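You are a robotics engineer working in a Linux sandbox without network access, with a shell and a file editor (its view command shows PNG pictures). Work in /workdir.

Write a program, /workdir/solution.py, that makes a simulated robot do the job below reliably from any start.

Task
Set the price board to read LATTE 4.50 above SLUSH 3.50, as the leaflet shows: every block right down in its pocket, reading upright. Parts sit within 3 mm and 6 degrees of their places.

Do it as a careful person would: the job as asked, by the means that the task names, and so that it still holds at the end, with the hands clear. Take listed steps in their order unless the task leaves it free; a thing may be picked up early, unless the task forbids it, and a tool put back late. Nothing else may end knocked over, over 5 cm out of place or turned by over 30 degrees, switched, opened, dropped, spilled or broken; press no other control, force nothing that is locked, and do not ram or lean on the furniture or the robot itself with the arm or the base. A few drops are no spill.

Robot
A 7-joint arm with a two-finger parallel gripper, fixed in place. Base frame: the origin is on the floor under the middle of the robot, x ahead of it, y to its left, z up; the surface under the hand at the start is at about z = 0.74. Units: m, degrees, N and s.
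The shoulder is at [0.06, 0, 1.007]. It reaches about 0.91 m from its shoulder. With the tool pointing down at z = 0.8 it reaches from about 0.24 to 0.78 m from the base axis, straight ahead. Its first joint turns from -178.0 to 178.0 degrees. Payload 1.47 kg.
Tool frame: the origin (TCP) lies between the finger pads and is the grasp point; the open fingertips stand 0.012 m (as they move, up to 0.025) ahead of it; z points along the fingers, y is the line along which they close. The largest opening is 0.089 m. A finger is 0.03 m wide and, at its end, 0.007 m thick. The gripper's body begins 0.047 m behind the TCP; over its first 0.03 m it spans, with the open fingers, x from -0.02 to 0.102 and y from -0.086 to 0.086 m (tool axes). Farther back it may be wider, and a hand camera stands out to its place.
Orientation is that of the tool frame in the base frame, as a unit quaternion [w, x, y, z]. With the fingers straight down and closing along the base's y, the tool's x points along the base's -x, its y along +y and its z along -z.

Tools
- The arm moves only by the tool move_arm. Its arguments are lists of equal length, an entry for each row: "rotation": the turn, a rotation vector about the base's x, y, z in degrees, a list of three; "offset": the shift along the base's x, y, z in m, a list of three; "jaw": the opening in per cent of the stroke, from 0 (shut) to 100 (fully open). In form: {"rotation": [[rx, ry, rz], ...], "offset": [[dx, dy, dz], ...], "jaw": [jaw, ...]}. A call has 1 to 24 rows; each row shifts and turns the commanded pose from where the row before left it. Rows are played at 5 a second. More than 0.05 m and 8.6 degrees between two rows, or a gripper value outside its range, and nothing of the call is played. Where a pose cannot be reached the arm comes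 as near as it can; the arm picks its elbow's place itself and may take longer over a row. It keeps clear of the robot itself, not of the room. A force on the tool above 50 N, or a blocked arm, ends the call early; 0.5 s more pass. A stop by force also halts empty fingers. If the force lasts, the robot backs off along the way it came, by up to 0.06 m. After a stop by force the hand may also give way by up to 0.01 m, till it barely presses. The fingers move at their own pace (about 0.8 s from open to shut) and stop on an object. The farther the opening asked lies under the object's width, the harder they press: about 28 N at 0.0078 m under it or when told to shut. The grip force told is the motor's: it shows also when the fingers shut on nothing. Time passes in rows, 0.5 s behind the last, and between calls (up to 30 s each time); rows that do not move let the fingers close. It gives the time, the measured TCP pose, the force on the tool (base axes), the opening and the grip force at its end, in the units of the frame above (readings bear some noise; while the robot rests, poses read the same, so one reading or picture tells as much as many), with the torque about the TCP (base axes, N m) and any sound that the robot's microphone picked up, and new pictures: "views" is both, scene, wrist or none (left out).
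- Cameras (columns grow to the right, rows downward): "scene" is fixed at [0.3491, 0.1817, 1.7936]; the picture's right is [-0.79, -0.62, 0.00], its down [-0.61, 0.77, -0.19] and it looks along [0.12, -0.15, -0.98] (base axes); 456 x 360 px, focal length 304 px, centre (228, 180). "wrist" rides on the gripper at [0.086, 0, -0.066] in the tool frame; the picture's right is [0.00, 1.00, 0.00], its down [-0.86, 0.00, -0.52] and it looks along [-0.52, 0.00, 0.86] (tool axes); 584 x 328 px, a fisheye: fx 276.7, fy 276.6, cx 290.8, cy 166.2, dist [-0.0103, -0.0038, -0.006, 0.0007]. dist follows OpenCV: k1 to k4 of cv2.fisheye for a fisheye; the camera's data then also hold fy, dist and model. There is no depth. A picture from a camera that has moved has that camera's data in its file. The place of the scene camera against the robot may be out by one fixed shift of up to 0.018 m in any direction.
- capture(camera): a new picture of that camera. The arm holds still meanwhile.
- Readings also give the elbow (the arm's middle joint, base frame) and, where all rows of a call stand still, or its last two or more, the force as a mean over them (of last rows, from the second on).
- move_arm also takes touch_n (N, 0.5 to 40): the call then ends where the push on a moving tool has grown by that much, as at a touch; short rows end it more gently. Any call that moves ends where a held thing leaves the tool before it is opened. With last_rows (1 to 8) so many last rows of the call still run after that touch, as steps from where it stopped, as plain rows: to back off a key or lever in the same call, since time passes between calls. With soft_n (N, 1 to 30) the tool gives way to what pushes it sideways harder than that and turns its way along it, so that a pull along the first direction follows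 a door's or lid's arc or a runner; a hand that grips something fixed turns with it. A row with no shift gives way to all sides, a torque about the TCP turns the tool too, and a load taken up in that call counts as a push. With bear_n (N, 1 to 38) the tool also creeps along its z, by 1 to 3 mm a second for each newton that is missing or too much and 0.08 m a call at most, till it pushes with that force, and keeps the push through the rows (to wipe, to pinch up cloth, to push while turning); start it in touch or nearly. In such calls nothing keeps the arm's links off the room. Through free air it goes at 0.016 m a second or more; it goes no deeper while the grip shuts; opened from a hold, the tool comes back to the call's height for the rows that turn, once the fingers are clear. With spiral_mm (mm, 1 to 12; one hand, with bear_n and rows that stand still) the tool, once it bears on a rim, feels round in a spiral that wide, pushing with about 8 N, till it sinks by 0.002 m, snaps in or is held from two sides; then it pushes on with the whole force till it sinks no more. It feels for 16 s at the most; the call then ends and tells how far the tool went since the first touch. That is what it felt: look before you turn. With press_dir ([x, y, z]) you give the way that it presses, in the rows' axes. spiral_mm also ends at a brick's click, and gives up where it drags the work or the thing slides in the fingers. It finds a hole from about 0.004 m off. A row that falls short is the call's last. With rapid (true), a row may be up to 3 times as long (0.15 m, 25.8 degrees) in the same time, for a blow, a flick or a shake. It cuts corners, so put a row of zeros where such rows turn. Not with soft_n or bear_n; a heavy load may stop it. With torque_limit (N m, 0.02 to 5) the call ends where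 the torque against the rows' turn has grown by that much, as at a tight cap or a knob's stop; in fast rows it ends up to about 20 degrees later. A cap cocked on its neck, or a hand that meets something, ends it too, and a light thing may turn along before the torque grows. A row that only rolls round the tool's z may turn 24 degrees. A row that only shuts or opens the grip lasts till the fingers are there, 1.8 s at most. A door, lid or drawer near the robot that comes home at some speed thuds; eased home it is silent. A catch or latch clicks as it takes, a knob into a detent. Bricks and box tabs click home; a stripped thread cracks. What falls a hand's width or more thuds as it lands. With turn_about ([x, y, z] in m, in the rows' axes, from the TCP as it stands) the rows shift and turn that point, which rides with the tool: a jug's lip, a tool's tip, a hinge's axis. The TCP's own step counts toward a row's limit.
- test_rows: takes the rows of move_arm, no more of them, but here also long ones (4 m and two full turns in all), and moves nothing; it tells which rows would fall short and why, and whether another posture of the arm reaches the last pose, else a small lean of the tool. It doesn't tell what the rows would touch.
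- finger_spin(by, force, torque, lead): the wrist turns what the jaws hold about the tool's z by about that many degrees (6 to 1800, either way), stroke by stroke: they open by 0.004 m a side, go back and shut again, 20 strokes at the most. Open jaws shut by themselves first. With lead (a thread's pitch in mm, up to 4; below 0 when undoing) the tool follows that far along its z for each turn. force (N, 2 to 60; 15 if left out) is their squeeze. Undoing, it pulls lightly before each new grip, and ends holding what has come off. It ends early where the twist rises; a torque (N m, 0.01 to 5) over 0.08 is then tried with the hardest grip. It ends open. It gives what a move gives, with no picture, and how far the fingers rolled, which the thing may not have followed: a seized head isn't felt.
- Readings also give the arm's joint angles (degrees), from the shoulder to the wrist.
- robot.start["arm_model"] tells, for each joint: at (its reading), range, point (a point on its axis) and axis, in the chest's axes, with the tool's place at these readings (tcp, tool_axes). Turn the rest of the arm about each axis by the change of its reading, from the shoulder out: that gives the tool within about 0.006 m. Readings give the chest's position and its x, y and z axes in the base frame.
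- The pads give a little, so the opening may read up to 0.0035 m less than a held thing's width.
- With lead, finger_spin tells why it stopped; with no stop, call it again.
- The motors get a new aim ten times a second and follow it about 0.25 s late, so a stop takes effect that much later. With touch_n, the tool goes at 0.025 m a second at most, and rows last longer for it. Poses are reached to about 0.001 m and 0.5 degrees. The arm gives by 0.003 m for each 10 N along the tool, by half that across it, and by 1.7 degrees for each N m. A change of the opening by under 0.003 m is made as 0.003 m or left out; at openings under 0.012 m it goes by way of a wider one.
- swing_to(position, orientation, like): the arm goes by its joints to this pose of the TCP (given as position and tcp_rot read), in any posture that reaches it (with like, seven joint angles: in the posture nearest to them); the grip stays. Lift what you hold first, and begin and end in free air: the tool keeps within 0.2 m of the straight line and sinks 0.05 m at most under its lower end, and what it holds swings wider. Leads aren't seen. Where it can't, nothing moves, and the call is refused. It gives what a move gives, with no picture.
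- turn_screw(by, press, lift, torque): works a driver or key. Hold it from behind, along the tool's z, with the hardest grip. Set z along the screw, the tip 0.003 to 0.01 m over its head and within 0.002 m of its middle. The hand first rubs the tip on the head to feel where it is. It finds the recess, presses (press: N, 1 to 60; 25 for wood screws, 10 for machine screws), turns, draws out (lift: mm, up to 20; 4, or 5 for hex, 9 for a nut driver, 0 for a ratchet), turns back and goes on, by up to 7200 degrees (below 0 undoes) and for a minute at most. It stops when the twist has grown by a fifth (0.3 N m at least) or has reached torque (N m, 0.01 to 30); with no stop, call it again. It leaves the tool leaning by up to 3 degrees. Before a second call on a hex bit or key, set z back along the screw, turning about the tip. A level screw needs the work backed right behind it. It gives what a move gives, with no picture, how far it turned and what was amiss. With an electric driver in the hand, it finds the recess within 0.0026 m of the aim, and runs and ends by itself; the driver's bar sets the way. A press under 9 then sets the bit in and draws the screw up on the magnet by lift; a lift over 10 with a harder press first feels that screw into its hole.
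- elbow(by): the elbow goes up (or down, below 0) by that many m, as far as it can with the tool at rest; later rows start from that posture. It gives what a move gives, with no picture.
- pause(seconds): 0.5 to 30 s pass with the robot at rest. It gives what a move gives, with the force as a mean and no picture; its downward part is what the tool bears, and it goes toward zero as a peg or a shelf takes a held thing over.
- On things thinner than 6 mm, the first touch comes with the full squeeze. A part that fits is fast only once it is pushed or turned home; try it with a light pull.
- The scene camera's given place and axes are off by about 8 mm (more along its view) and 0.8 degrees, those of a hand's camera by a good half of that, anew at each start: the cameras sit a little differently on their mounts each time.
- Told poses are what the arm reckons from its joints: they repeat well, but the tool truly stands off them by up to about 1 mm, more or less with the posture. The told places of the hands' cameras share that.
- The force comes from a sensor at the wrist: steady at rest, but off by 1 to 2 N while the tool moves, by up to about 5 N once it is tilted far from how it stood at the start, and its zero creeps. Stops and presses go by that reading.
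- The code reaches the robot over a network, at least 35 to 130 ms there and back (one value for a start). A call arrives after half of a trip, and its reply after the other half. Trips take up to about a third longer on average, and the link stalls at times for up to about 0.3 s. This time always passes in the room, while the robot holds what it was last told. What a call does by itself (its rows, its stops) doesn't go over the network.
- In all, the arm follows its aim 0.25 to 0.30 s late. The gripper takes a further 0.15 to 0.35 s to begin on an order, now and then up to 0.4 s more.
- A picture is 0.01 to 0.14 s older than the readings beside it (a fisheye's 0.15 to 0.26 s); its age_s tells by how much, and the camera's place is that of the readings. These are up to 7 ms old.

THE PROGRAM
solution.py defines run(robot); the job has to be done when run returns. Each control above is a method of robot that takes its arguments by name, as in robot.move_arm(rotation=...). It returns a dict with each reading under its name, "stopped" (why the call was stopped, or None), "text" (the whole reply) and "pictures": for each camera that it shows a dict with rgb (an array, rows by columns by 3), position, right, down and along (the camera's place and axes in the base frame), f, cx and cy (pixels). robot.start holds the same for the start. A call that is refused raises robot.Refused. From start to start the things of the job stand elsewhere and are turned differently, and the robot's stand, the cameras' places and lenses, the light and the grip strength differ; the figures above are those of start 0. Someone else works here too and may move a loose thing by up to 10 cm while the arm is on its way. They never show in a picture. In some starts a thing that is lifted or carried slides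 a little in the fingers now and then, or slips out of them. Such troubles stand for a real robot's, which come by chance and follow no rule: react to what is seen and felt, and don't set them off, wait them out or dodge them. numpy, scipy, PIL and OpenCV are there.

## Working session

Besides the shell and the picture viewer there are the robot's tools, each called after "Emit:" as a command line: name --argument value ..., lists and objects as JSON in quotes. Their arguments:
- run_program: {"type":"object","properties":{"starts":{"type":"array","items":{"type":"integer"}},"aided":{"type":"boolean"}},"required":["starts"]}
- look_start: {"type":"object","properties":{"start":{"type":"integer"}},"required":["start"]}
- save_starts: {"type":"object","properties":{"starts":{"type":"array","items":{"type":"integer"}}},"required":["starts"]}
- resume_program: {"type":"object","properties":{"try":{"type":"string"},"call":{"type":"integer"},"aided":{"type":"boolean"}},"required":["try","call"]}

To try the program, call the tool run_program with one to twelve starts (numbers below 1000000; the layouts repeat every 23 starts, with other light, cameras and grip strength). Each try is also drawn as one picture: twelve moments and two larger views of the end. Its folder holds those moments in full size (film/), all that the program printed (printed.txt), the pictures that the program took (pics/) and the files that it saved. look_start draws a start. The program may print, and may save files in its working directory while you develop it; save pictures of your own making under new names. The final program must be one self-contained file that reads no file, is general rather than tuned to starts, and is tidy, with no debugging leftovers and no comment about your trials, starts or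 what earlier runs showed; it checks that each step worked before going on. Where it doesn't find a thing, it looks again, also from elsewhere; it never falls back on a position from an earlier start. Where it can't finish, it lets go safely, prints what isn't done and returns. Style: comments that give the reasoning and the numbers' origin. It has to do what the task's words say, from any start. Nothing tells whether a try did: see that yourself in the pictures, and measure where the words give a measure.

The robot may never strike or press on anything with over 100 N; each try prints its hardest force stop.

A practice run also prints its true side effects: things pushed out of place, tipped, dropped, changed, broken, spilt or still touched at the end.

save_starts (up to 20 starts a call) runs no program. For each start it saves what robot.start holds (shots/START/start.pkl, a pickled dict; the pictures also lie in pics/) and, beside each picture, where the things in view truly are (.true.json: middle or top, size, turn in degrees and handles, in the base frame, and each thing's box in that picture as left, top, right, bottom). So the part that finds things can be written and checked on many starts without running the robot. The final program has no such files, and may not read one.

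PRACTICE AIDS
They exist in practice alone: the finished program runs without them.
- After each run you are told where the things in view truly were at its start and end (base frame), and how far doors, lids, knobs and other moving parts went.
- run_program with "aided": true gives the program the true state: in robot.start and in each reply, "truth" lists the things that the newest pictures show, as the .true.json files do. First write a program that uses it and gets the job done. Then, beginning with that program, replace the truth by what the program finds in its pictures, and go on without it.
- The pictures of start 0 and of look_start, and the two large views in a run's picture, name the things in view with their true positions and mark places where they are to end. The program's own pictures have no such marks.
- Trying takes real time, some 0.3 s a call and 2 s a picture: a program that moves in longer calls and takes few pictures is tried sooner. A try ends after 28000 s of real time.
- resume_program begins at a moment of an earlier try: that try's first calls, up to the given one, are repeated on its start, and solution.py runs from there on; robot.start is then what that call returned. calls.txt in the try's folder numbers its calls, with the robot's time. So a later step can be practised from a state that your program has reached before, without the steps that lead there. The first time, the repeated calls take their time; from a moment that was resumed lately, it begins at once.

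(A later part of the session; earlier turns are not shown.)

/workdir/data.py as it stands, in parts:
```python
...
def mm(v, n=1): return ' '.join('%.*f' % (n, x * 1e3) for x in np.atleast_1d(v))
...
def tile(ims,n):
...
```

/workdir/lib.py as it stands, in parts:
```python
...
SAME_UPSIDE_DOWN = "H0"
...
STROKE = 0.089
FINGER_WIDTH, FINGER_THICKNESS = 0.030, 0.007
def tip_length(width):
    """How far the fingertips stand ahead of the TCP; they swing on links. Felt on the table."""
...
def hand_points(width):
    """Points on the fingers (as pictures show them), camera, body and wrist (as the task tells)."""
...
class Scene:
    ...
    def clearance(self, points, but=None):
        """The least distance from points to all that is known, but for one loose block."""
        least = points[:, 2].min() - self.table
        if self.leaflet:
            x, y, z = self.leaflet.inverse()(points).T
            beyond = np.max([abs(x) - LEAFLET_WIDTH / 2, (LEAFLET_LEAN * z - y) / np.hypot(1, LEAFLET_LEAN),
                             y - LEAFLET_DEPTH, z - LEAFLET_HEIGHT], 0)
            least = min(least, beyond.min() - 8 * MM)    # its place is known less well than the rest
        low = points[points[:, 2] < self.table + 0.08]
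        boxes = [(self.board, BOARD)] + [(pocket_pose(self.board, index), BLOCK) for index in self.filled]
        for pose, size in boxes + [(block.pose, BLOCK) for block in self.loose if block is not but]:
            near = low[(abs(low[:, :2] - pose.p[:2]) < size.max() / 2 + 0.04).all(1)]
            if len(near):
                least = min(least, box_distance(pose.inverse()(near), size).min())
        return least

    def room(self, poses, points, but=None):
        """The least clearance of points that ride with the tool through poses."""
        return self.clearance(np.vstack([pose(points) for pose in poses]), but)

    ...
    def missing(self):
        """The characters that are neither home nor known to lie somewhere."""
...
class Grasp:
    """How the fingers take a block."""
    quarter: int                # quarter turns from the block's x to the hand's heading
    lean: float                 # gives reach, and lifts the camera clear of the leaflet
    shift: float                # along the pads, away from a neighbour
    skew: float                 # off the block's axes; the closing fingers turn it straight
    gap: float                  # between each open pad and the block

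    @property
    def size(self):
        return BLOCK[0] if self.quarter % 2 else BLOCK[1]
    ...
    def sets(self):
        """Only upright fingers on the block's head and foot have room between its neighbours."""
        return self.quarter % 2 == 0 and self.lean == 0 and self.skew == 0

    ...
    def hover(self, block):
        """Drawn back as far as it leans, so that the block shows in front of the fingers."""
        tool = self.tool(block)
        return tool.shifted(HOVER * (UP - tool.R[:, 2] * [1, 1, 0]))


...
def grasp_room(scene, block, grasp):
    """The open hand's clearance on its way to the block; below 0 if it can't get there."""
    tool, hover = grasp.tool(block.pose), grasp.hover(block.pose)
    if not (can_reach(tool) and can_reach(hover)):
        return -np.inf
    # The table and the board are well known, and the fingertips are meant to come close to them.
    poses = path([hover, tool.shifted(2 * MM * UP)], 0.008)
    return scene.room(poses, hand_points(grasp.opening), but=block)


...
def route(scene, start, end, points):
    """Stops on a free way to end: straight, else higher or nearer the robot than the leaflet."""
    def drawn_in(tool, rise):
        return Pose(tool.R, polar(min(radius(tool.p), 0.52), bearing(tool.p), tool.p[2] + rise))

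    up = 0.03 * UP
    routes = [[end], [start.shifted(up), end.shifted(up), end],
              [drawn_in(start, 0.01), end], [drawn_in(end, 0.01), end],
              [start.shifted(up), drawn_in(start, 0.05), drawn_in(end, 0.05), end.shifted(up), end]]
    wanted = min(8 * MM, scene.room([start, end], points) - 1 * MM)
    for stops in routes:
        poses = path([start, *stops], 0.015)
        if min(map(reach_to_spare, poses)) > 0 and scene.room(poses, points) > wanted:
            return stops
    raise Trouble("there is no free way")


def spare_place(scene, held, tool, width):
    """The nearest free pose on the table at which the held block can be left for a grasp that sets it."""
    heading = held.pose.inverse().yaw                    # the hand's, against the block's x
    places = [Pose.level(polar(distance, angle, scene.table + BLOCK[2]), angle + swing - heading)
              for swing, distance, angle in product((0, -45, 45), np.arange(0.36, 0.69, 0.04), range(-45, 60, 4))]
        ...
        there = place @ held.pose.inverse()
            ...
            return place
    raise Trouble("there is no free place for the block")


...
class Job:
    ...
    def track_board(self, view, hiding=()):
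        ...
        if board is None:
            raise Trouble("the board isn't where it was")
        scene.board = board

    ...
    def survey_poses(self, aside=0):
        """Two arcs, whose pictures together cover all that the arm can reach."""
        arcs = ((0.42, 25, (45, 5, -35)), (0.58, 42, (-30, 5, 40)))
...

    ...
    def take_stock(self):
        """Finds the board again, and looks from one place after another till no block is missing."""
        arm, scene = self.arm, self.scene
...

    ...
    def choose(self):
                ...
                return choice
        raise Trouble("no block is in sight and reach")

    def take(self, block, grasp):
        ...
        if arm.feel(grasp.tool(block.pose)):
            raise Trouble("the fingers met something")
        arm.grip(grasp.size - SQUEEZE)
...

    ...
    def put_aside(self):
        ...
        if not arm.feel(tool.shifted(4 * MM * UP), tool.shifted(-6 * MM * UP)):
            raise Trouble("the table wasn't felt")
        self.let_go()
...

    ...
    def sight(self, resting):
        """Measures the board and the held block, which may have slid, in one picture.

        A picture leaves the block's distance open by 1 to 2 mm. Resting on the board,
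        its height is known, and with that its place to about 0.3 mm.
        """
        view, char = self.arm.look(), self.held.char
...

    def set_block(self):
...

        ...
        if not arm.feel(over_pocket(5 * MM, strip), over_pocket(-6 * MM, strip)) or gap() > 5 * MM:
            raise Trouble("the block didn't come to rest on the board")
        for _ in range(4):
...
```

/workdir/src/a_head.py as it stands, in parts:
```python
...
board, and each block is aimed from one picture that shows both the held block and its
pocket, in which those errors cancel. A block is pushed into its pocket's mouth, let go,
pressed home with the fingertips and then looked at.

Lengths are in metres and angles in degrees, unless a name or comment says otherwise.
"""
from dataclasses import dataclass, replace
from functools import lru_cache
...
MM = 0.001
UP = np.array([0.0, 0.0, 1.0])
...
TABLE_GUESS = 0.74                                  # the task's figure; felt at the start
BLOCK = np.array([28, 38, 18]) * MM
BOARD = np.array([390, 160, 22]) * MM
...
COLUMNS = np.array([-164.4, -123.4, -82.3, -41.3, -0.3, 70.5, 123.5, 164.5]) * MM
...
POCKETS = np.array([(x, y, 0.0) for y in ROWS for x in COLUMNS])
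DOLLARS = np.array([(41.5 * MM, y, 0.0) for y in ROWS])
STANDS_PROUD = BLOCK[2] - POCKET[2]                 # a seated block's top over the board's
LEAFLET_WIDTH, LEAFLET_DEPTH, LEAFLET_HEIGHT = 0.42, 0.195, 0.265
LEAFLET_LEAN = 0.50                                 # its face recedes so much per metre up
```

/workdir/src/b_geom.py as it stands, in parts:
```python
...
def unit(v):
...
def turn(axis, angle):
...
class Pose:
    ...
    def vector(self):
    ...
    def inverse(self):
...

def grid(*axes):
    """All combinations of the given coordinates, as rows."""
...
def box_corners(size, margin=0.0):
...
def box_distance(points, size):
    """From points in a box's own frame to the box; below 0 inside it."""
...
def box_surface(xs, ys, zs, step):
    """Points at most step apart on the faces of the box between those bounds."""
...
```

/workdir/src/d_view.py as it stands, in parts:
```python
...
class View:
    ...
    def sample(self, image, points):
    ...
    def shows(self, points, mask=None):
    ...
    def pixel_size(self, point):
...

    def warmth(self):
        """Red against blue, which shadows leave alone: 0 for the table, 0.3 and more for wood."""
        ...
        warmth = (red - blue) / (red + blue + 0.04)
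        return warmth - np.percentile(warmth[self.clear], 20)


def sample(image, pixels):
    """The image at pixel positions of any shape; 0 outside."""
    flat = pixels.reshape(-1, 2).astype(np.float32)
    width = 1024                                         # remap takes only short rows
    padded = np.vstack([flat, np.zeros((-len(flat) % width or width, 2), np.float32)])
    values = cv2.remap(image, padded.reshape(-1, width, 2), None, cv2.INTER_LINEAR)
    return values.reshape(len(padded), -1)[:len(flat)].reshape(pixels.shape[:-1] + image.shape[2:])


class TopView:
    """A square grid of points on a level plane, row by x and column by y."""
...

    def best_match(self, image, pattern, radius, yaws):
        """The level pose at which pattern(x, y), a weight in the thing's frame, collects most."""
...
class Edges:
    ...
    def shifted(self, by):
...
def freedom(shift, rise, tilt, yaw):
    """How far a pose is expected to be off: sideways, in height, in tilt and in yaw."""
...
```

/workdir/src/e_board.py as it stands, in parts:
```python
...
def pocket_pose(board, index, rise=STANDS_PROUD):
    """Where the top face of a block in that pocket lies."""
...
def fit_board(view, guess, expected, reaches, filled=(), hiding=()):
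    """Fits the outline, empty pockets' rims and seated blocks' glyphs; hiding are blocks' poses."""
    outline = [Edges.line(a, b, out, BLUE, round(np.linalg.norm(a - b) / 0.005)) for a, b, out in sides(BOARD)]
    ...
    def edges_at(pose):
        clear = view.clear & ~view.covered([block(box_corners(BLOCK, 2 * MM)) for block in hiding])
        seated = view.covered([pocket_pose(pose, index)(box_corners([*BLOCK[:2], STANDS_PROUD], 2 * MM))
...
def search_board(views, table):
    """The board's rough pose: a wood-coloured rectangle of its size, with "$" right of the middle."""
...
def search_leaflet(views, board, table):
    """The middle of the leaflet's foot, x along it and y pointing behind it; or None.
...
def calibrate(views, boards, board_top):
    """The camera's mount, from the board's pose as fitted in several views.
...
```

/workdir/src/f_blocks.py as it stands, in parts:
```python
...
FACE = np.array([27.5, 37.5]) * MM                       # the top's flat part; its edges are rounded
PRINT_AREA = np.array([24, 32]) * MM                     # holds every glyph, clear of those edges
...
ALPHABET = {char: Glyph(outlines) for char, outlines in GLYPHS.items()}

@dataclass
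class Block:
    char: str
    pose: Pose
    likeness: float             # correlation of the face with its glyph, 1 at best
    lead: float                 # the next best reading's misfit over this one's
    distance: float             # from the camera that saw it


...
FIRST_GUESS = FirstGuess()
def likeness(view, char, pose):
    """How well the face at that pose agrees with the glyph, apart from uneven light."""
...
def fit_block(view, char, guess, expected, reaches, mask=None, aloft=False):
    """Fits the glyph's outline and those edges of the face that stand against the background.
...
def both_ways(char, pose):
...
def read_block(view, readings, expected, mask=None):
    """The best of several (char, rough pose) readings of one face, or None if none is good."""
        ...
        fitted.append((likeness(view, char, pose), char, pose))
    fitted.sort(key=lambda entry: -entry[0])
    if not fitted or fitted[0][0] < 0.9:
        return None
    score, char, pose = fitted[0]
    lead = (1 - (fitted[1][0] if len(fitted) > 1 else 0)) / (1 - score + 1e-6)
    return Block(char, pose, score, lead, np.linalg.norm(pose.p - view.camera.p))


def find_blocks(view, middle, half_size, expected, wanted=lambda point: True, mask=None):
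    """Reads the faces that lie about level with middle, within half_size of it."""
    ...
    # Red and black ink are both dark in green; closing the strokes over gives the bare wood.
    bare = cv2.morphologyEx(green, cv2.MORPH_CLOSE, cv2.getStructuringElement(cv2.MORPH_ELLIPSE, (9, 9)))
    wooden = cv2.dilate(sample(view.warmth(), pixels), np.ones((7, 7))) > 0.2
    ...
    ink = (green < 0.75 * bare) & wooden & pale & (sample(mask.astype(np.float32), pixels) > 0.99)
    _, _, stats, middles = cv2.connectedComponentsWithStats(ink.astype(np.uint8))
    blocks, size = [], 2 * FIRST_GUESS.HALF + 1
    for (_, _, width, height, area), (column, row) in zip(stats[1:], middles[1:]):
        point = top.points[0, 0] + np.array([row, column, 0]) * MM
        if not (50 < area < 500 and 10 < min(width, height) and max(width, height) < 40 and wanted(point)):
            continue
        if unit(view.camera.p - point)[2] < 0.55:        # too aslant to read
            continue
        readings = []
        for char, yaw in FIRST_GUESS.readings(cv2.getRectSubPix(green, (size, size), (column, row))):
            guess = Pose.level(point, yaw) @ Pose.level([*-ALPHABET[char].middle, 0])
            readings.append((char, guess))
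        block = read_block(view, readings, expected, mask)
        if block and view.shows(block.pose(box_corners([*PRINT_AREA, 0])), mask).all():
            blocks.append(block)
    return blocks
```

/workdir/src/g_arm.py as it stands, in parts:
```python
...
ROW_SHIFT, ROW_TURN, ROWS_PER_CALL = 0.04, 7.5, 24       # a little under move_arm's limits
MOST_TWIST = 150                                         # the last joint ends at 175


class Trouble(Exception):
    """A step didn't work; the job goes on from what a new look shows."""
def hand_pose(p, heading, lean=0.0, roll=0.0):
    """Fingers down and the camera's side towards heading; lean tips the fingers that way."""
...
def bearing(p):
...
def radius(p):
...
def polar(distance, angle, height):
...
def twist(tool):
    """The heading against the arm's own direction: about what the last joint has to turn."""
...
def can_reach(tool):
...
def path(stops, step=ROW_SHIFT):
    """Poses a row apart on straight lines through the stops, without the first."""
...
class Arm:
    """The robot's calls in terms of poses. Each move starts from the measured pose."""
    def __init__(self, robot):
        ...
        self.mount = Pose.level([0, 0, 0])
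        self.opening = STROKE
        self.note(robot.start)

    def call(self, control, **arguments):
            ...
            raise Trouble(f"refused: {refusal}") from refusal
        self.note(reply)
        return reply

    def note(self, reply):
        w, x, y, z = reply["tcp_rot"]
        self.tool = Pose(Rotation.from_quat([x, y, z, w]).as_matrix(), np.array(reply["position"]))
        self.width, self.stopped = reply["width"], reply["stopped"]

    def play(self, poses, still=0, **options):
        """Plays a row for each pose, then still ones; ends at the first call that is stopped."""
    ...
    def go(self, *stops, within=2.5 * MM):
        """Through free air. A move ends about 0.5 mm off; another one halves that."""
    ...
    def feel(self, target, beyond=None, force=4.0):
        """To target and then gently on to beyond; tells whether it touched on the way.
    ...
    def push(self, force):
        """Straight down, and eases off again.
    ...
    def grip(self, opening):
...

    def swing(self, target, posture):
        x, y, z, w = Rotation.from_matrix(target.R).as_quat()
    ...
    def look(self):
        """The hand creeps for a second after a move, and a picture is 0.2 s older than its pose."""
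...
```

```bash
cd /workdir && cp -r src src_v1 && python - <<'E'
import re
def sub(f,a,b,n=1):
    s=open(f).read(); assert a in s,(f,a); open(f,'w').write(s.replace(a,b) if n==0 else s.replace(a,b,n))
sub('src/a_head.py','''pocket, in which those errors cancel. A block is pushed into its pocket's mouth, let go,
pressed home with the fingertips and then looked at.
''','''pocket, in which those errors cancel. A block is pushed in, let go and looked at, and
pressed with the fingertips if it isn't home yet. A block that has slipped or been moved is
searched for, and rolled face up if need be.
''')
sub('src/a_head.py','from dataclasses','from collections import Counter\nfrom dataclasses')
sub('src/b_geom.py','''def grid(*axes):''','''def is_near(a, b, distance, angle):
    off = (a.inverse() @ b).vector()
    return np.linalg.norm(off[:3]) < distance and np.degrees(np.linalg.norm(off[3:])) < angle


def grid(*axes):''')
sub('src/d_view.py','''        return warmth - np.percentile(warmth[self.clear], 20)
''','''        return warmth - np.percentile(warmth[self.clear], 20)

    def yellowness(self):
        """Green over blue, with the ink closed over: the board has under half of a block's."""
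        _, green, blue = np.moveaxis(cv2.GaussianBlur(self.rgb, (0, 0), 0.8), -1, 0)
        return cv2.morphologyEx(green - blue, cv2.MORPH_CLOSE, disc(11))


def disc(diameter):
    return cv2.getStructuringElement(cv2.MORPH_ELLIPSE, (diameter, diameter))
''')
sub('src/d_view.py','''    def best_match(self''','''    def blots(self, mask):
        """The middle, extents and area of each connected patch of a mask on this grid."""
        _, _, stats, middles = cv2.connectedComponentsWithStats(mask.astype(np.uint8))
        return [(self.points[0, 0] + np.array([row, column, 0]) * self.step,
                 stat[2:4] * self.step, stat[4] * self.step ** 2)
                for stat, (column, row) in zip(stats[1:], middles[1:])]

    def best_match(self''')
sub('src/e_board.py','''hiding are blocks' poses."""''','''hiding are other blocks."""''')
sub('src/e_board.py','''view.covered([block(box_corners(BLOCK, 2 * MM)) for block in hiding])''','''view.covered([block.corners(2 * MM) for block in hiding])''')
f='src/f_blocks.py'
sub(f,'''@dataclass
class Block:
    char: str
    pose: Pose
    likeness: float             # correlation of the face with its glyph, 1 at best
    lead: float                 # the next best reading's misfit over this one's
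    distance: float             # from the camera that saw it
''','''UNREAD = "?"


@dataclass(eq=False)
class Block:
    """A block in the frame of its uppermost face. If the glyph is on a side, x points out of it."""
    char: str                   # UNREAD unless the glyph is on top
    pose: Pose
    size: tuple = tuple(BLOCK)
    distance: float = 0.0       # from the camera that saw it
    flat: bool = False          # face up on the table

    def corners(self, margin=0.0):
        return self.pose(box_corners(self.size, margin))

    def points(self):
        x, y, z = self.size
        return self.pose(box_surface((-x / 2, x / 2), (-y / 2, y / 2), (-z, 0), 0.01))

    def rolled(self):
        """The same block, with the side that x points out of as its top."""
        x, y, z = self.size
        return Block(UNREAD, self.pose @ Pose(turn("y", 90), np.array([x / 2, 0, -z / 2])), (z, y, x))
''')
sub(f,'''    fitted.sort(key=lambda entry: -entry[0])
    if not fitted or fitted[0][0] < 0.9:
        return None
    score, char, pose = fitted[0]
    lead = (1 - (fitted[1][0] if len(fitted) > 1 else 0)) / (1 - score + 1e-6)
    return Block(char, pose, score, lead, np.linalg.norm(pose.p - view.camera.p))
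''','''    score, char, pose = max(fitted, key=lambda entry: entry[0], default=(0, None, None))
    return Block(char, pose, distance=np.linalg.norm(pose.p - view.camera.p)) if score > 0.9 else None
''')
sub(f,'cv2.getStructuringElement(cv2.MORPH_ELLIPSE, (9, 9))','disc(9)')
s=open(f).read(); i=s.index('    _, _, stats, middles = cv2.connected')
open(f,'w').write(s[:i]+'''    blocks, size = [], 2 * FIRST_GUESS.HALF + 1
    for point, extents, area in top.blots(ink):
        is_glyph = 50 < area / MM ** 2 < 500 and 0.01 < extents.min() and extents.max() < 0.04
        if not (is_glyph and view.is_steep(point) and wanted(point)):
            continue
        row, column, _ = (point - top.points[0, 0]) / MM
        readings = [(char, Pose.level(point, yaw) @ Pose.level([*-ALPHABET[char].middle, 0]))
                    for char, yaw in FIRST_GUESS.readings(cv2.getRectSubPix(green, (size, size), (column, row)))]
        block = read_block(view, readings, expected, mask)
        if block and view.shows(block.pose(box_corners([*PRINT_AREA, 0])), mask).all():
            blocks.append(block)
    return blocks

''')
sub('src/d_view.py','''    def warmth(self):''','''    def is_steep(self, point):
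        """Seen from less than 33 degrees above the table, a block can't be read."""
        return unit(self.camera.p - point)[2] > 0.55

    def warmth(self):''')

f='src/g_arm.py'
sub(f,'''MOST_TWIST = 150                                         # the last joint ends at 175
''','''MOST_TWIST = 150                                         # the last joint ends at 175
SQUEEZE = 0.016                                          # twice what the full grip of 28 N needs
''')
sub(f,'''        self.opening = STROKE
        self.note''','''        self.opening = STROKE
        self.held = None                                 # a Block, with its pose in the tool
        self.note''')
sub(f,'''        self.note(reply)
        return reply

    def note''','''        self.note(reply)
        if self.held and self.width < self.opening + SQUEEZE / 2:
            self.held = None
            raise Trouble("the block slipped out of the fingers")
        if self.stopped and "left the tool" in self.stopped:
            raise Trouble("the block gave way in the fingers")
        return reply

    def note''')
sub(f,'''        self.width, self.stopped = reply["width"], reply["stopped"]
''','''        self.width, self.force, self.stopped = reply["width"], np.array(reply["force"]), reply["stopped"]
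''')
sub(f,'''    def swing(self''','''    def release(self):
        """By 6 mm a side, which fits between the rows of the board."""
        self.held = None
        self.grip(min(self.width + 0.012, STROKE))

    def swing(self''')
E
cat > src/f_fallen.py <<'E'

# ---------------------------------------------------------------------- fallen blocks
ANYHOW = freedom(6 * MM, 8 * MM, 12, 5)
TICKS = np.linspace(-0.4, 0.4, 5)
# Spots on the six faces of a block, about its middle, and the area of each as an outward vector.
SPOTS = np.vstack([np.roll(grid([0.5, -0.5], TICKS, TICKS), axis, 1) for axis in range(3)])
SPOT_AREAS = np.trunc(2 * SPOTS) * BLOCK.prod() / BLOCK / len(TICKS) ** 2


def read_from_views(views, near, is_new):
    """The face-up block near that point, where the lines of sight to its glyph cross; or None."""
    seen = [(view, block) for view in views
            for block in find_blocks(view, near, 0.06, ANYHOW, lambda point: np.linalg.norm(point - near) < 0.035)
            if is_new(block)]
    if not seen:
        return None
    _, best = max(seen, key=lambda entry: likeness(entry[0], entry[1].char, entry[1].pose))
    rays = [(block.pose.p, unit(block.pose.p - view.camera.p)) for view, block in seen
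            if block.char == best.char and np.linalg.norm(block.pose.p - best.pose.p) < 0.015]
    if len(rays) < 2:
        return None
    across = [np.eye(3) - 0.98 * np.outer(ray, ray) for _, ray in rays]      # little weight along a ray
    middle = np.linalg.solve(sum(across), sum(weight @ p for weight, (p, _) in zip(across, rays)))
    return replace(best, pose=Pose(best.pose.R, middle))


def fit_outline(views, woods, near):
    """The pose of a block's middle at which it covers most wood and least else; None if no wood is there.

    Each of woods is +1 on wood and -1 off it. Attitudes are drawn at random, and the best
    are varied less and less.
    """
    def blurred(by):
        return [cv2.GaussianBlur(wood, (0, 0), by / view.pixel_size(near)) for view, wood in zip(views, woods)]

    places = near + grid(*[np.arange(-0.03, 0.031, 2 * MM)] * 3)
    votes = np.mean([view.sample(wood, places) for view, wood in zip(views, blurred(6 * MM))], 0)
    if votes.max() < 0.25:
        return None
    woods, random = blurred(2 * MM), np.random.default_rng(0)
    turns, middles = Rotation.from_quat(random.normal(size=(1500, 4))), np.tile(places[votes.argmax()], (1500, 1))
    for spread in np.geomspace(1, 0.05, 16):
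        into_base = turns.as_matrix().transpose(0, 2, 1)
        spots, areas = (SPOTS * BLOCK) @ into_base + middles[:, None], SPOT_AREAS @ into_base
        covered = sum(np.maximum((unit(view.camera.p - spots) * areas).sum(-1), 0) * view.sample(wood, spots)
                      for view, wood in zip(views, woods))
        best = np.repeat(np.argsort(-covered.sum(1))[:40], 10)
        change = random.normal(size=(len(best), 6)) * spread
        change[::10] = 0
        turns = Rotation.from_rotvec(15 * change[:, :3], degrees=True) * turns[best]
        middles = middles[best] + 3 * MM * change[:, 3:]
    return Pose(turns[0].as_matrix(), middles[0])


def facing(view, face):
    return unit(view.camera.p - face.p) @ face.R[:, 2]


def inkiness(views, face):
    """Above 0 for a face with a glyph, below 0 for a bare one, and 0 if it doesn't show."""
    view = max(views, key=lambda view: facing(view, face))
    if facing(view, face) < 0.25:
        return 0.0
    green = view.sample(view.rgb[..., 1], face(grid(*(np.linspace(-0.4, 0.4, 20) * size for size in FACE), [0.0])))
    return (green < 0.75 * np.percentile(green, 80)).mean() - 0.1            # a glyph inks a quarter or more


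def block_at(views, box):
    """The block that fills a box: which face is on top, which bears the glyph, and what it reads."""
    faces = [box @ Pose(turn("y", angle), np.zeros(3)) @ Pose.level(BLOCK[2] / 2 * UP) for angle in (0, 180)]
    face = max(faces, key=lambda face: inkiness(views, face))
    axes = max((box.R @ R for R in Rotation.create_group("O").as_matrix()),
               key=lambda R: 100 * R[2, 2] + R[:, 0] @ face.R[:, 2])
    if axes[:, 2] @ face.R[:, 2] > 0.5:
        readings = [reading for char in ALPHABET for reading in both_ways(char, face)]
        block = read_block(max(views, key=lambda view: facing(view, face)), readings, freedom(1 * MM, 1 * MM, 4, 4))
        if block:
            return block
    size = np.round(abs(axes.T @ box.R)) @ BLOCK
    return Block(UNREAD, Pose(axes, box.p + size[2] / 2 * axes[:, 2]), tuple(size))

E
cat > src/h_scene.py <<'E'

# ------------------------------------------------------------------ what stands where
LYING = freedom(3 * MM, 1 * MM, 0.2, 4)                  # a block flat on the table


class Scene:
    def __init__(self):
        self.table = TABLE_GUESS
        self.board = self.leaflet = None
        self.loose = []                                  # blocks that aren't in their pockets
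        self.filled = set()                              # pockets whose blocks are home
        self.shades = []                                 # the yellowness of the faces read so far
        self.failed = []                                 # tool poses at which a grasp came to nothing

    def blocks(self):
        return self.loose + [self.seated(index) for index in self.filled]

    def seated(self, index):
        return Block(TEXT[index], pocket_pose(self.board, index))

    def leaflet_distance(self, points):
        if self.leaflet is None:
            return np.inf
        x, y, z = self.leaflet.inverse()(points).T
        beyond = np.max([abs(x) - LEAFLET_WIDTH / 2, (LEAFLET_LEAN * z - y) / np.hypot(1, LEAFLET_LEAN),
                         y - LEAFLET_DEPTH, z - LEAFLET_HEIGHT], 0)
        return beyond.min() - 8 * MM                     # its place is known less well than the rest

    def clearance(self, points, but=None):
        """The least distance from points to all that is known, but for one loose block."""
        least = min(points[:, 2].min() - self.table, self.leaflet_distance(points))
        low = points[points[:, 2] < self.table + 0.1]
        boxes = [(self.board, BOARD)] + [(block.pose, block.size) for block in self.blocks() if block is not but]
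        for pose, size in boxes:
            near = low[(abs(low[:, :2] - pose.p[:2]) < max(size) / 2 + 0.04).all(1)]
            if len(near):
                least = min(least, box_distance(pose.inverse()(near), size).min())
        return least

    def room(self, poses, points, but=None):
        """The least clearance of points that ride with the tool through poses."""
        return self.clearance(np.vstack([pose(points) for pose in poses]), but)

    def over_board(self, point, margin=0.0):
        return (abs(self.board.inverse()(point))[:2] < BOARD[:2] / 2 + margin).all()

    def free_pockets(self, char):
        """The empty pockets for a character, save those that a fallen block is in the way of."""
        fallen = [block.pose.p for block in self.loose if block.pose.p[2] > self.board.p[2] + 3 * MM]
        return [index for index, wanted in enumerate(TEXT) if wanted == char and index not in self.filled
                and all(np.linalg.norm(p - pocket_pose(self.board, index).p) > 0.08 for p in fallen)]

    def lacking(self):
        return Counter(char for index, char in enumerate(TEXT) if index not in self.filled)

    def is_any_missing(self):
        """Whether a block is neither home nor known to lie somewhere."""
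        known = Counter(block.char for block in self.loose)
        return sum((self.lacking() - known).values()) > known[UNREAD]

    def is_new(self, block):
        return all(np.linalg.norm(old.pose.p - block.pose.p) > 0.012 for old in self.blocks())

    def forget(self, block):
        self.loose = [other for other in self.loose if other is not block]

    def update_blocks(self, view, middle, half_size):
        """Takes in the blocks that lie flat on the table, and forgets those in whose place it is bare."""
        warmth, yellowness = view.warmth(), view.yellowness()
        for old in self.loose:
            face = old.pose(grid([-0.008, 0, 0.008], [-0.008, 0, 0.008], [0.0]))
            if view.shows(face).all() and view.sample(warmth, face).max() < 0.12:
                self.forget(old)
        mask = view.clear & ~view.covered([block.corners() for block in self.blocks() if not block.flat])
        for block in find_blocks(view, np.r_[middle[:2], self.table + BLOCK[2]], half_size, LYING,
                                 lambda point: not self.over_board(point), mask):
            self.shades.append(view.sample(yellowness, block.pose(box_corners([*PRINT_AREA, 0]))).mean())
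            apart = {old: np.linalg.norm(old.pose.p - block.pose.p) for old in self.loose}
            # What was seen from much nearer stands, unless the block has moved since.
            if not any(gap < 5 * MM and block.distance > 1.2 * old.distance for old, gap in apart.items()):
                self.loose = [old for old, gap in apart.items() if gap > 0.015] + [replace(block, flat=True)]

    def unknown_wood(self, view):
        """+1 where a picture shows a block's wood, -1 where it doesn't, 0 on known blocks and fingers."""
        wood = np.clip((view.yellowness() / np.median(self.shades or 0.22) - 0.55) / 0.15, -1, 1)
        known = view.covered([block.corners(2 * MM) for block in self.blocks()])
        return (wood * (view.clear & ~known)).astype(np.float32)

    def strays(self, view):
        """Points at which a picture shows a block, in any attitude, that isn't known yet."""
        top = TopView([*view.camera.p[:2], self.table + 0.025], 0.3, 2 * MM)
        wood = (view.sample(self.unknown_wood(view), top.points) > 0.3).astype(np.uint8)
        blots = top.blots(cv2.morphologyEx(wood, cv2.MORPH_OPEN, disc(5)))
        points = [point for point, _, area in blots if 150 < area / MM ** 2 < 4000]
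        # A block on top of seated ones hardly shows past them, but its glyph can be read.
        on_top = find_blocks(view, self.board.p + (STANDS_PROUD + BLOCK[2]) * UP, 0.22, ANYHOW, self.over_board)
        return [point for point in [block.pose.p for block in on_top if self.is_new(block)] + points
                if view.is_steep(point) and self.leaflet_distance(point) > 0 and 0.25 < radius(point) < 0.88]

    def identify(self, views, near):
        """The block that several pictures show near that point, however it lies; or None."""
        block = read_from_views(views, near, self.is_new)
        if block is None:
            box = fit_outline(views, [self.unknown_wood(view) for view in views], near)
            block = box and block_at(views, box)
        if block and block.pose.tilt < 8 and block.pose.p[2] - block.size[2] < self.table + 4 * MM:
            level = Pose.level([*block.pose.p[:2], self.table + block.size[2]], block.pose.yaw)
            return replace(block, pose=level, flat=block.char != UNREAD)
        return block

E
cat > src/i_plan.py <<'E'

# --------------------------------------------------------------------------- planning
OVERLAP = 9.5 * MM              # of pad and block; the fingertips end 1.5 mm over the board
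HOVER = 0.045                   # over a grasp: clear of seated blocks, and all in the picture
ROLLING_LEAN = -30              # the camera just clears the table, as does the wrist 90 degrees on
LEAST_ROOM, GOOD_ROOM = 1.5 * MM, 5 * MM


@dataclass(frozen=True)
class Grasp:
    """How the fingers take a block."""
    quarter: int = 0            # quarter turns from the block's x to the hand's heading
    lean: float = 0             # gives reach, and lifts the camera clear of the leaflet
    shift: float = 0            # along the pads, away from a neighbour
    skew: float = 0             # off the block's axes; the closing fingers turn it straight
    gap: float = 7 * MM         # between each open pad and the block
    overlap: float = OVERLAP    # less of it where the block lies between seated ones
    block: Block = None

    @property
    def size(self):
        return self.block.size[1 - self.quarter % 2]

    @property
    def opening(self):
        skew, other = np.radians(abs(self.skew)), self.block.size[self.quarter % 2]
        return round(self.size * np.cos(skew) + other * np.sin(skew) + 2 * self.gap, 3)

    @property
    def sets(self):
        """Only upright fingers on the block's head and foot have room between its neighbours."""
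        return (self.block.flat and self.quarter % 2 == 0 and self.lean == self.skew == 0
                and abs(self.shift) < 5 * MM and self.overlap == OVERLAP)

    @property
    def rolls(self):
        return self.lean == ROLLING_LEAN

    @property
    def effort(self):
        return (max(self.lean, 0) / 10 + abs(self.shift) / (3 * MM) + abs(self.skew) / 2
                + (self.gap < 6 * MM) + 4 * (self.overlap < OVERLAP))

    @property
    def tool(self):
        if self.rolls:
            # A fingertip's corners stand 13 mm ahead of and 7.5 mm over and under its middle;
            # they keep 3 mm off both the face that the block lies on and the one it will.
            tip_middle = [16 * MM - self.block.size[0] / 2, 0, max(10.5 * MM - self.block.size[2], -18 * MM)]
        else:
            # A leaning pad goes deeper, with its corner.
            corner = -self.overlap - min(self.lean, 20) / 20 * 5 * MM
            tip_middle = [self.shift + min(self.lean, 30) / 30 * 7 * MM, 0,
                          corner + FINGER_WIDTH / 2 * np.sin(np.radians(self.lean))]
        hand = hand_pose([0, 0, 0], 0, self.lean)
        hand = hand.shifted(tip_middle - hand([0, 0, tip_length(self.size)]))
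        return self.block.pose @ Pose.level([0, 0, 0], 90 * self.quarter + self.skew) @ hand

    @property
    def hover(self):
        """Drawn back as far as it leans, so that the block shows in front of the fingers."""
        tool = self.tool
        return tool.shifted(HOVER * (UP - tool.R[:, 2] * [1, 1, 0]))

    def in_hand(self):
        """The block in the tool's frame, once the fingers have turned it straight."""
        held = replace(self.block, pose=replace(self, skew=0).tool.inverse() @ self.block.pose)
        return held.rolled() if self.rolls else held


GRASPS = sorted([Grasp(lean=ROLLING_LEAN)] + [Grasp(*choice) for choice in product(
    range(4), (0, 10, 20, 30, 40, 50), np.array([0, 4, -4, 8, -8, 14, -14]) * MM, (0, 12, -12, 24, -24),
    (7 * MM, 3.5 * MM), (OVERLAP, 5 * MM))], key=lambda grasp: grasp.effort)


def grasp_room(scene, grasp):
    """The open hand's clearance on its way to the block; below 0 if it can't get there."""
    tool, hover = grasp.tool, grasp.hover
    if not (can_reach(tool) and can_reach(hover)):
        return -np.inf
    # The table and the board are well known, and the fingertips are meant to come close to them.
    poses = path([hover, tool.shifted(2 * MM * UP)], 0.008)
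    return scene.room(poses, hand_points(grasp.opening), but=grasp.block)


def best_grasp(scene, block, limit=np.inf):
    """The grasp that costs least and that cost; None if there is none under limit.

    Besides its effort, a grasp costs for a stop on the table that it makes necessary, for want
    of room, and for each time that much the same grasp has failed.
    """
    best = None
    for grasp in GRASPS:
        if grasp.effort >= limit:
            break
        grasp = replace(grasp, block=block)
        cost = grasp.effort + (0 if grasp.sets or grasp.rolls else 10)
        if cost >= limit or (grasp.rolls and block.char != UNREAD):
            continue
        room = grasp_room(scene, grasp)
        if room > LEAST_ROOM:
            cost += max(0, GOOD_ROOM - room) / MM
            cost += 6 * sum(is_near(grasp.tool, tool, 0.015, 25) for tool in scene.failed)
            if cost < limit:
                best, limit = grasp, cost
    return best, limit


def route(scene, start, end, points):
    """Stops on a free way to end: straight, else higher or nearer the robot than the leaflet."""
    def drawn_in(tool, rise):
        return Pose(tool.R, polar(min(radius(tool.p), 0.52), bearing(tool.p), tool.p[2] + rise))

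    up = 0.03 * UP
    routes = [[end], [start.shifted(up), end.shifted(up), end],
              [drawn_in(start, 0.01), end], [drawn_in(end, 0.01), end],
              [start.shifted(up), drawn_in(start, 0.05), drawn_in(end, 0.05), end.shifted(up), end]]
    wanted = min(8 * MM, scene.room([start, end], points) - 1 * MM)
    for stops in routes:
        poses = path([start, *stops], 0.015)
        if min(map(reach_to_spare, poses)) > 0 and scene.room(poses, points) > wanted:
            return stops
    raise Trouble("there is no free way")


def spare_place(scene, held, tool, width, taken):
    """The held block at the nearest free place on the table from which it can be set or rolled."""
    heading = held.pose.inverse().yaw                    # the hand's, against the block's x
    places = [Pose.level(polar(distance, angle, scene.table + held.size[2]), angle + swing - heading)
              for swing, distance, angle in product((0, -45, 45), np.arange(0.36, 0.69, 0.04), range(-45, 60, 4))]
    for place in sorted(places, key=lambda place: np.linalg.norm(place.p - tool.p)):
        there, block = place @ held.pose.inverse(), replace(held, pose=place, flat=held.char != UNREAD)
        if (can_reach(there) and all(np.linalg.norm(place.p - p) > 0.08 for p in taken)
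                and scene.clearance(replace(block, size=(*block.size[:2], 0)).points()) > 0.015
                and scene.room([there.shifted(3 * MM * UP)], hand_points(round(width + 0.012, 3))) > GOOD_ROOM
                and best_grasp(scene, block, limit=0.6)[0]):
            return block
    raise Trouble("there is no free place for the block")

E
cat > src/j_job.py <<'E'

# ---------------------------------------------------------------------------- the job
SETTING_FORCE = 18              # N; at about 20 N the block slides in the fingers
PRESSING_FORCE = 36             # N; the task gives up to 35 N for a push fit
HOME = 1.5 * MM                 # half the task's tolerance; a block in the mouth stands 5 mm higher
MOST_STEPS, MOST_TROUBLES = 150, 25
# Where to aim a block, try by try, in the board's frame. The mouth has 1 mm of play each way.
NUDGES = np.array([(0, 0), (0, 0), (0.7, 0), (-0.7, 0), (0, 0.7), (0, -0.7)]) * MM


class Job:
    def __init__(self, robot):
        self.arm, self.scene = Arm(robot), Scene()
        self.is_ready = False

    def hand(self):
        """Points on all that moves with the tool."""
        points = hand_points(round(max(self.arm.width, self.arm.opening), 3))
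        return np.vstack([points, self.arm.held.points()]) if self.arm.held else points

    def is_free(self, tool, room=GOOD_ROOM):
        return can_reach(tool) and self.scene.room([tool], self.hand()) > room

    def move(self, target):
        self.arm.go(*route(self.scene, self.arm.tool, target, self.hand()))

    def rise(self, by):
        if by > 0:
            self.arm.go(self.arm.tool.shifted(by * UP))

    def stand_clear(self):
        """Over all that can lie on the table or the board; only there do the fingers open wide."""
        self.rise(self.scene.table + 0.11 - self.arm.tool.p[2])
        self.arm.opening = STROKE

    def look_from(self, tool):
        self.move(tool)
        return self.arm.look()

    def over_board(self, along=0.0, height=0.15):
        """A pose from which the camera looks straight down on the board."""
        return hand_pose(self.scene.board([along, -0.03, height]), self.scene.board.yaw + 90, 20)

    def track_board(self, view, hiding=()):
        scene = self.scene
        level = Pose.level([*scene.board.p[:2], scene.table + BOARD[2]], scene.board.yaw)
        board = track_board(view, level, freedom(3 * MM, 1 * MM, 0.15, 1), scene.filled, [*hiding, *scene.loose])
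        if board is None:
            raise Trouble("the board isn't where it was")
        scene.board = board

    # ---------------------------------------------------------------- getting to know it
    def survey_poses(self, aside):
        """Two arcs, whose pictures together cover all that the arm can reach."""
        arcs = ((0.42, 25, (45, 5, -35)), (0.58, 42, (-30, 5, 40)))
        return [hand_pose(polar(distance, angle + aside, self.scene.table + 0.23), angle + aside, lean)
                for distance, lean, bearings in arcs for angle in bearings]

    def survey(self):
        """Finds the board and the leaflet roughly; if it doesn't, it looks on from other places."""
        scene, views = self.scene, []
        for aside in (0, 15, -15):
            for tool in self.survey_poses(aside):
                self.arm.go(tool)
                views.append(self.arm.look())
            board = search_board(views, scene.table)
            leaflet = board and search_leaflet(views, board, scene.table)
            if leaflet:
                break
        if board is None:
            raise Trouble("the board isn't in sight")
        scene.board, scene.leaflet = board, leaflet or scene.leaflet
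        return views

    def feel_board(self):
        """Takes the heights from a touch with shut fingers between the two "$"."""
        arm, scene = self.arm, self.scene
        arm.opening = 0.0
        self.move(hand_pose(scene.board(DOLLARS.mean(0)) + (tip_length(0) + 0.025) * UP, 0))
        touched = arm.feel(arm.tool.shifted(-0.039 * UP))
        rise = arm.tool.p[2] - tip_length(0) - scene.board.p[2]
        self.rise(0.04)
        arm.opening = STROKE
        if not touched or abs(rise) > 0.012:
            raise Trouble("the board wasn't felt where it was seen")
        scene.board, scene.table = scene.board.shifted(rise * UP), scene.table + rise

    def calibrate_camera(self):
        """From five views of the board that differ in heading and lean, with some in reserve."""
        scene, views, boards = self.scene, [], []
        for heading, lean, height in ((0, 0, 0.1), (80, 0, 0.12), (0, 30, 0.12), (-80, 25, 0.09), (-80, 0, 0.12),
                                      (-40, 10, 0.1), (40, 20, 0.12), (70, 20, 0.09)):
            tool = hand_pose(scene.board.p + [-0.02, 0, height], heading, lean)
            if len(views) < 5 and self.is_free(tool):
                view = self.look_from(tool)
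                board = track_board(view, scene.board, freedom(6 * MM, 5 * MM, 0.6, 1))
                if board:
                    views.append(view)
                    boards.append(board)
        if len(views) < 4:
            raise Trouble("the board can't be made out from close by")
        mount, board, misfits = calibrate(views, boards, scene.table + BOARD[2])
        if misfits.max() > 6:                            # in standard errors of the arm
            raise Trouble("the views of the board don't agree")
        self.arm.mount, scene.board = mount, board

    def get_ready(self):
        arm, scene = self.arm, self.scene
        # The arm starts folded to one side; this posture leaves every joint room for all that follows.
        arm.swing(hand_pose([0.45, 0.05, 1.0], 0), posture=[0, 0, 0, 100, 0, 80, 0])
        views = self.survey()
        self.feel_board()
        self.calibrate_camera()
        for view in views:
            view.camera = view.told @ arm.mount
            scene.update_blocks(view, view.camera.p, 0.36)
        scene.leaflet = search_leaflet(views, scene.board, scene.table) or scene.leaflet
        self.is_ready = True
        if scene.is_any_missing():
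            self.take_stock()

    # ------------------------------------------------------------- finding what is lost
    def study(self, point):
        """Looks from all sides at what lies at that point, and takes it in if it is a block."""
        self.stand_clear()
        views, side = [], np.copysign(1, twist(self.arm.tool))
        for heading in bearing(point) + side * np.array([135, 45, -45, -135]):
            # 75 mm ahead of the fingers, a thing is in the middle of the picture.
            tools = [hand_pose(point, heading, lean) @ Pose.level([0, 0, -0.075]) for lean in (0, 20, 40)]
            tool = next((tool for tool in tools if self.is_free(tool, 0.01)), None)
            if tool:
                views.append(self.look_from(tool))
        block = self.scene.identify(views, point) if len(views) > 1 else None
        if block:
            self.scene.loose.append(block)
        return block

    def search(self, view):
        """Takes in the blocks that a picture shows, and studies wood that they don't account for."""
        scene = self.scene
        scene.update_blocks(view, view.camera.p, 0.36)
        studied = []
        while scene.is_any_missing():
            points = [point for point in scene.strays(view)
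                      if all(np.linalg.norm(point - other) > 0.025 for other in studied)]
            if not points:
                return
            studied.append(points[0])
            block = self.study(points[0])
            if block:
                self.press_if_placed(block)

    def press_if_placed(self, block):
        """A block may have fallen into the mouth of its own pocket, or have been left there."""
        scene = self.scene
        for index in set(range(len(TEXT))) - scene.filled:
            mouth = pocket_pose(scene.board, index, STANDS_PROUD + 3 * MM)
            ways = both_ways(block.char, block.pose)[:2 if block.char in SAME_UPSIDE_DOWN else 1]
            if TEXT[index] == block.char and any(is_near(mouth, pose, 5 * MM, 8) for _, pose in ways):
                scene.forget(block)
                self.arm.opening = Grasp(block=block).opening
                self.move(Grasp(block=scene.seated(index)).hover)
                if not self.see_home(index):
                    scene.loose.append(block)

    def take_stock(self):
        """Finds the board again, and looks from one place after another till no block is missing."""
        scene, lost_at = self.scene, self.arm.tool.p
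        self.stand_clear()
        view = self.look_from(self.over_board())
        try:
            self.track_board(view)
        except Trouble:
            self.survey()
            view = self.look_from(self.over_board())
            self.track_board(view)
        self.search(view)
        here = hand_pose(polar(min(radius(lost_at), 0.6), bearing(lost_at), scene.table + 0.15), bearing(lost_at), 20)
        for tool in [here, *self.survey_poses(0), *self.survey_poses(15)]:
            if scene.is_any_missing() and self.is_free(tool):
                self.search(self.look_from(tool))
        # If one is still missing, a block that no pocket wants has been misread.
        for block in scene.loose:
            if scene.is_any_missing() and block.flat and not scene.lacking()[block.char]:
                scene.forget(block)
                self.study(block.pose.p)

    # -------------------------------------------------------------------- taking a block
    def choose(self):
        """The easiest grasp of any block; a fallen one goes first, since it may be in the way."""
        scene = self.scene
        for blocks in ([block for block in scene.loose if not block.flat],
                       [block for block in scene.loose if block.flat and scene.free_pockets(block.char)]):
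            choice, limit = None, np.inf
            for block in blocks:
                grasp, limit = best_grasp(scene, block, limit)
                choice = grasp or choice
            if choice:
                return choice
        raise Trouble("no block is in sight and reach")

    def check_grasp(self, grasp):
        """Looks at the block from over it. Gives the grasp anew, or None if it takes another plan."""
        scene, block = self.scene, grasp.block
        self.arm.opening = grasp.opening
        view = self.look_from(grasp.hover)
        scene.forget(block)
        if not block.flat and view.sample(scene.unknown_wood(view), block.points()).mean() > 0:
            scene.loose.append(block)
        scene.update_blocks(view, block.pose.p, 0.15)
        there = [other for other in scene.loose if np.linalg.norm(other.pose.p - block.pose.p) < 0.015]
        if not there:
            self.search(view)
            raise Trouble(f"the block {block.char} doesn't lie as it did")
        grasp, _ = best_grasp(scene, there[0])
        is_wanted = not there[0].flat or scene.free_pockets(there[0].char)
        return grasp if grasp and is_wanted and is_near(self.arm.tool, grasp.hover, 0.025, 17) else None

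    def take(self, grasp):
        arm, scene, block = self.arm, self.scene, grasp.block
        if not is_near(arm.tool, grasp.hover, 4 * MM, 3) or arm.opening != grasp.opening:
            arm.opening = grasp.opening
            arm.go(grasp.hover)
        scene.forget(block)
        if arm.feel(grasp.tool):
            raise Trouble("the fingers met something")
        unloaded = arm.force[2]
        arm.grip(grasp.size - SQUEEZE)
        if abs(arm.width - grasp.size) > 3.5 * MM:       # the pads give by up to that much
            arm.grip(grasp.opening)
            raise Trouble(f"the fingers didn't get the block {block.char}")
        arm.held = grasp.in_hand()
        if not block.flat:
            self.work_loose(unloaded)
        self.rise(HOVER)

    def work_loose(self, unloaded):
        """A block askew in a pocket can stick so fast that it lifts the board; twisting frees it.

        A block weighs 0.1 N and the board 6 N.
        """
        arm, start = self.arm, self.arm.tool
        for swing in (0, 7, -7, 10, -10, 0):
            arm.play(path([arm.tool, Pose(turn("z", swing) @ start.R, start.p + 7 * MM * UP)]), still=3)
            if arm.force[2] > unloaded - 2.0:
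                return
        arm.feel(start)
        arm.release()
        raise Trouble("the block is stuck in the board")

    def put_aside(self):
        """Sets the held block down on the table, to be taken again by a better grasp."""
        arm, scene, taken = self.arm, self.scene, []
        for _ in range(4):
            block = spare_place(scene, arm.held, arm.tool, arm.width, taken)
            tool = block.pose @ arm.held.pose.inverse()
            view = self.look_from(tool.shifted(HOVER * UP))
            # Something may have been moved there: the table has to show all round the place.
            around = block.pose(grid(*[np.linspace(-0.025, 0.025, 11)] * 2, [-block.size[2]]))
            hidden = view.covered([replace(arm.held, pose=arm.tool @ arm.held.pose).corners(6 * MM)])
            if (view.sample(view.warmth(), around)[view.shows(around, view.clear & ~hidden)] > 0.25).sum() < 6:
                break
            taken.append(block.pose.p)
        else:
            raise Trouble("there is no bare place for the block")
        if not arm.feel(tool.shifted(4 * MM * UP), tool.shifted(-0.012 * UP)):
            raise Trouble("the table wasn't felt")
        arm.release()
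        self.rise(HOVER)
        if block.flat:
            scene.loose.append(replace(block, distance=np.inf))
        elif not self.study(block.pose.p):
            raise Trouble("the block isn't where it was put")

    # ------------------------------------------------------------------- setting a block
    def sight(self, resting):
        """Measures the board and the held block, which may have slid, in one picture.

        A picture leaves the block's distance open by 1 to 2 mm. Resting on the board,
        its height is known, and with that its place to about 0.3 mm.
        """
        view, held = self.arm.look(), self.arm.held
        last = view.tool @ held.pose
        self.track_board(view, [replace(held, pose=last)])
        if resting:
            last = last.shifted((self.scene.board.p[2] + BLOCK[2] - last.p[2]) * UP)
        way = last.R[:, 0] if resting else last.R[:, 2]
        guess = max((last.shifted(slide * MM * way) for slide in range(-8, 9)),
                    key=lambda pose: likeness(view, held.char, pose))
        fit = fit_block(view, held.char, guess, freedom(1 * MM, (0.05 if resting else 0.7) * MM, 1, 0.5),
                        (5, 3, 2, 2), aloft=True)
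        held.pose = view.tool.inverse() @ fit.pose if fit.share > 0.6 else held.pose
        # Slid up by over 2 mm, it would leave the fingertips to land on the board before it is home.
        if fit.share <= 0.6 or (held.pose(-BLOCK[2] * UP)[2] < tip_length(BLOCK[1]) + 4 * MM):
            raise Trouble(f"the block {held.char} doesn't sit well in the fingers")

    def set_block(self):
        arm, scene = self.arm, self.scene
        index = scene.free_pockets(arm.held.char)[0]

        def over_pocket(gap, aside=(0, 0)):
            block = pocket_pose(scene.board, index, BLOCK[2] + gap) @ Pose.level([*aside, 0])
            return block @ arm.held.pose.inverse()

        def gap():
            return (arm.tool.p - over_pocket(0).p)[2]

        # The block is first rested on the board's top, to measure it: on the margin, where it
        # can't tip into the pocket, or else on the strip between the rows.
        outwards = np.array([0, np.sign(POCKETS[index, 1])])
        rest = 0.024 * outwards if self.is_free(over_pocket(0.025, 0.024 * outwards)) else -8 * MM * outwards
        self.move(over_pocket(0.025, rest))
        self.sight(resting=False)
        for nudge in NUDGES:
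            if not arm.feel(over_pocket(5 * MM, rest), over_pocket(-6 * MM, rest)) or gap() > 5 * MM:
                raise Trouble("the block didn't come to rest on the board")
            self.sight(resting=True)
            arm.go(arm.tool.shifted(3 * MM * UP), over_pocket(3 * MM, nudge), within=0.35 * MM)
            arm.feel(over_pocket(2 * MM, nudge), over_pocket(-6 * MM, nudge))
            if gap() < -0.6 * MM:                        # the mouth is 1.4 mm deep
                break
            arm.go(over_pocket(6 * MM, nudge), over_pocket(6 * MM, rest))
        else:
            raise Trouble("the block doesn't find its pocket")
        arm.push(SETTING_FORCE)
        arm.release()
        self.rise(HOVER)
        if not (self.see_home(index) or self.study(pocket_pose(scene.board, index).p)):
            raise Trouble(f"the block {TEXT[index]} isn't at its pocket")

    def off_seat(self, view, index):
        """The pose of the block at a pocket against the one it is to have; None if it isn't there."""
        seat = pocket_pose(self.scene.board, index)
        block = read_block(view, [(TEXT[index], seat.shifted(2 * MM * UP))], freedom(2 * MM, 4 * MM, 3, 2))
        return block and seat.inverse() @ block.pose

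    def see_home(self, index):
        """Tells whether the block under the hand is home, after pressing it if it stands in the mouth."""
        scene = self.scene
        for presses_left in (2, 1, 0):
            view = self.arm.look()
            self.track_board(view, [replace(scene.seated(index), pose=pocket_pose(scene.board, index, 0.014))])
            off = self.off_seat(view, index)
            if off is None or np.linalg.norm(off.p[:2]) > 2.5 * MM or off.tilt > 6:
                return False
            if off.p[2] < HOME:
                scene.filled.add(index)
                return True
            if presses_left:
                self.press(index)
        return False

    def press(self, index):
        arm, tips = self.arm, 0.012                      # a smaller opening goes by way of a wider one
        opening, hover = arm.opening, arm.tool
        arm.grip(tips)
        top = pocket_pose(self.scene.board, index, BLOCK[2]).p
        arm.go(hand_pose(top + (tip_length(tips) + 4 * MM) * UP, arm.tool.yaw))
        if arm.feel(arm.tool.shifted(-0.013 * UP)):
            arm.push(PRESSING_FORCE)
        arm.go(hover)
        arm.grip(opening)

    # ------------------------------------------------------------------------ the whole
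    def step(self):
        planned = self.choose()
        self.scene.failed.append(planned.tool)           # struck off again once the block is lifted
        grasp = self.check_grasp(planned)
        if grasp is None:
            self.scene.failed.pop()
            return
        self.take(grasp)
        self.scene.failed.pop()
        if grasp.sets:
            self.set_block()
        else:
            self.put_aside()

    def inspect(self):
        """A last look at each half of the board."""
        self.stand_clear()
        for side in (-1, 1):
            view = self.look_from(self.over_board(side * BOARD[0] / 4, 0.09))
            self.track_board(view)
            for index in np.flatnonzero(np.sign(POCKETS[:, 0] + 0.02) == side):
                off = self.off_seat(view, index)
                if off is None or not is_near(off, Pose.level([0, 0, 0]), 3.5 * MM, 6):
                    self.scene.filled.discard(index)
        if self.scene.lacking():
            raise Trouble("not all blocks are home")

    def recover(self):
        if self.arm.held:
            self.rise(self.scene.table + 0.07 - self.arm.tool.p[2])
            self.put_aside()
        if self.is_ready:
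            self.take_stock()
        else:
            self.stand_clear()

    def work(self):
        """Tells whether the board was seen to be complete."""
        troubles, is_troubled = 0, False
        for _ in range(MOST_STEPS):
            try:
                if is_troubled:
                    self.recover()
                    is_troubled = False
                elif not self.is_ready:
                    self.get_ready()
                elif self.scene.lacking():
                    self.step()
                else:
                    self.inspect()
                    return True
            except Trouble as trouble:
                print(f"Looking again: {trouble}.")
                troubles, is_troubled = troubles + 1, True
                if troubles == MOST_TROUBLES:
                    break
        return False

    def withdraw(self):
        """Sets down what is still in the fingers, on whatever is under it, and stands clear."""
        arm = self.arm
        with suppress(Trouble):
            if arm.held:
                arm.feel(arm.tool.shifted((self.scene.table - arm.tool.p[2]) * UP))
                arm.release()
        with suppress(Trouble):
            self.stand_clear()


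def run(robot):
    job = Job(robot)
    is_done = job.work()
    job.withdraw()
    if is_done:
        print("Done: the board reads LATTE 4.50 above SLUSH 3.50.")
    else:
        lacking = [f"{char} in row {index // len(COLUMNS) + 1}"
                   for index, char in enumerate(TEXT) if index not in job.scene.filled]
        print("Not done:", ", ".join(lacking) or "the last look at the board")
E
sed -i 's/^from dataclasses import/from contextlib import suppress\nfrom dataclasses import/' src/a_head.py
sh build.sh && python -c "import lib"; cat t6.py | head -3
```

```text
from data import *
import json,time
def scene_of(i):
```

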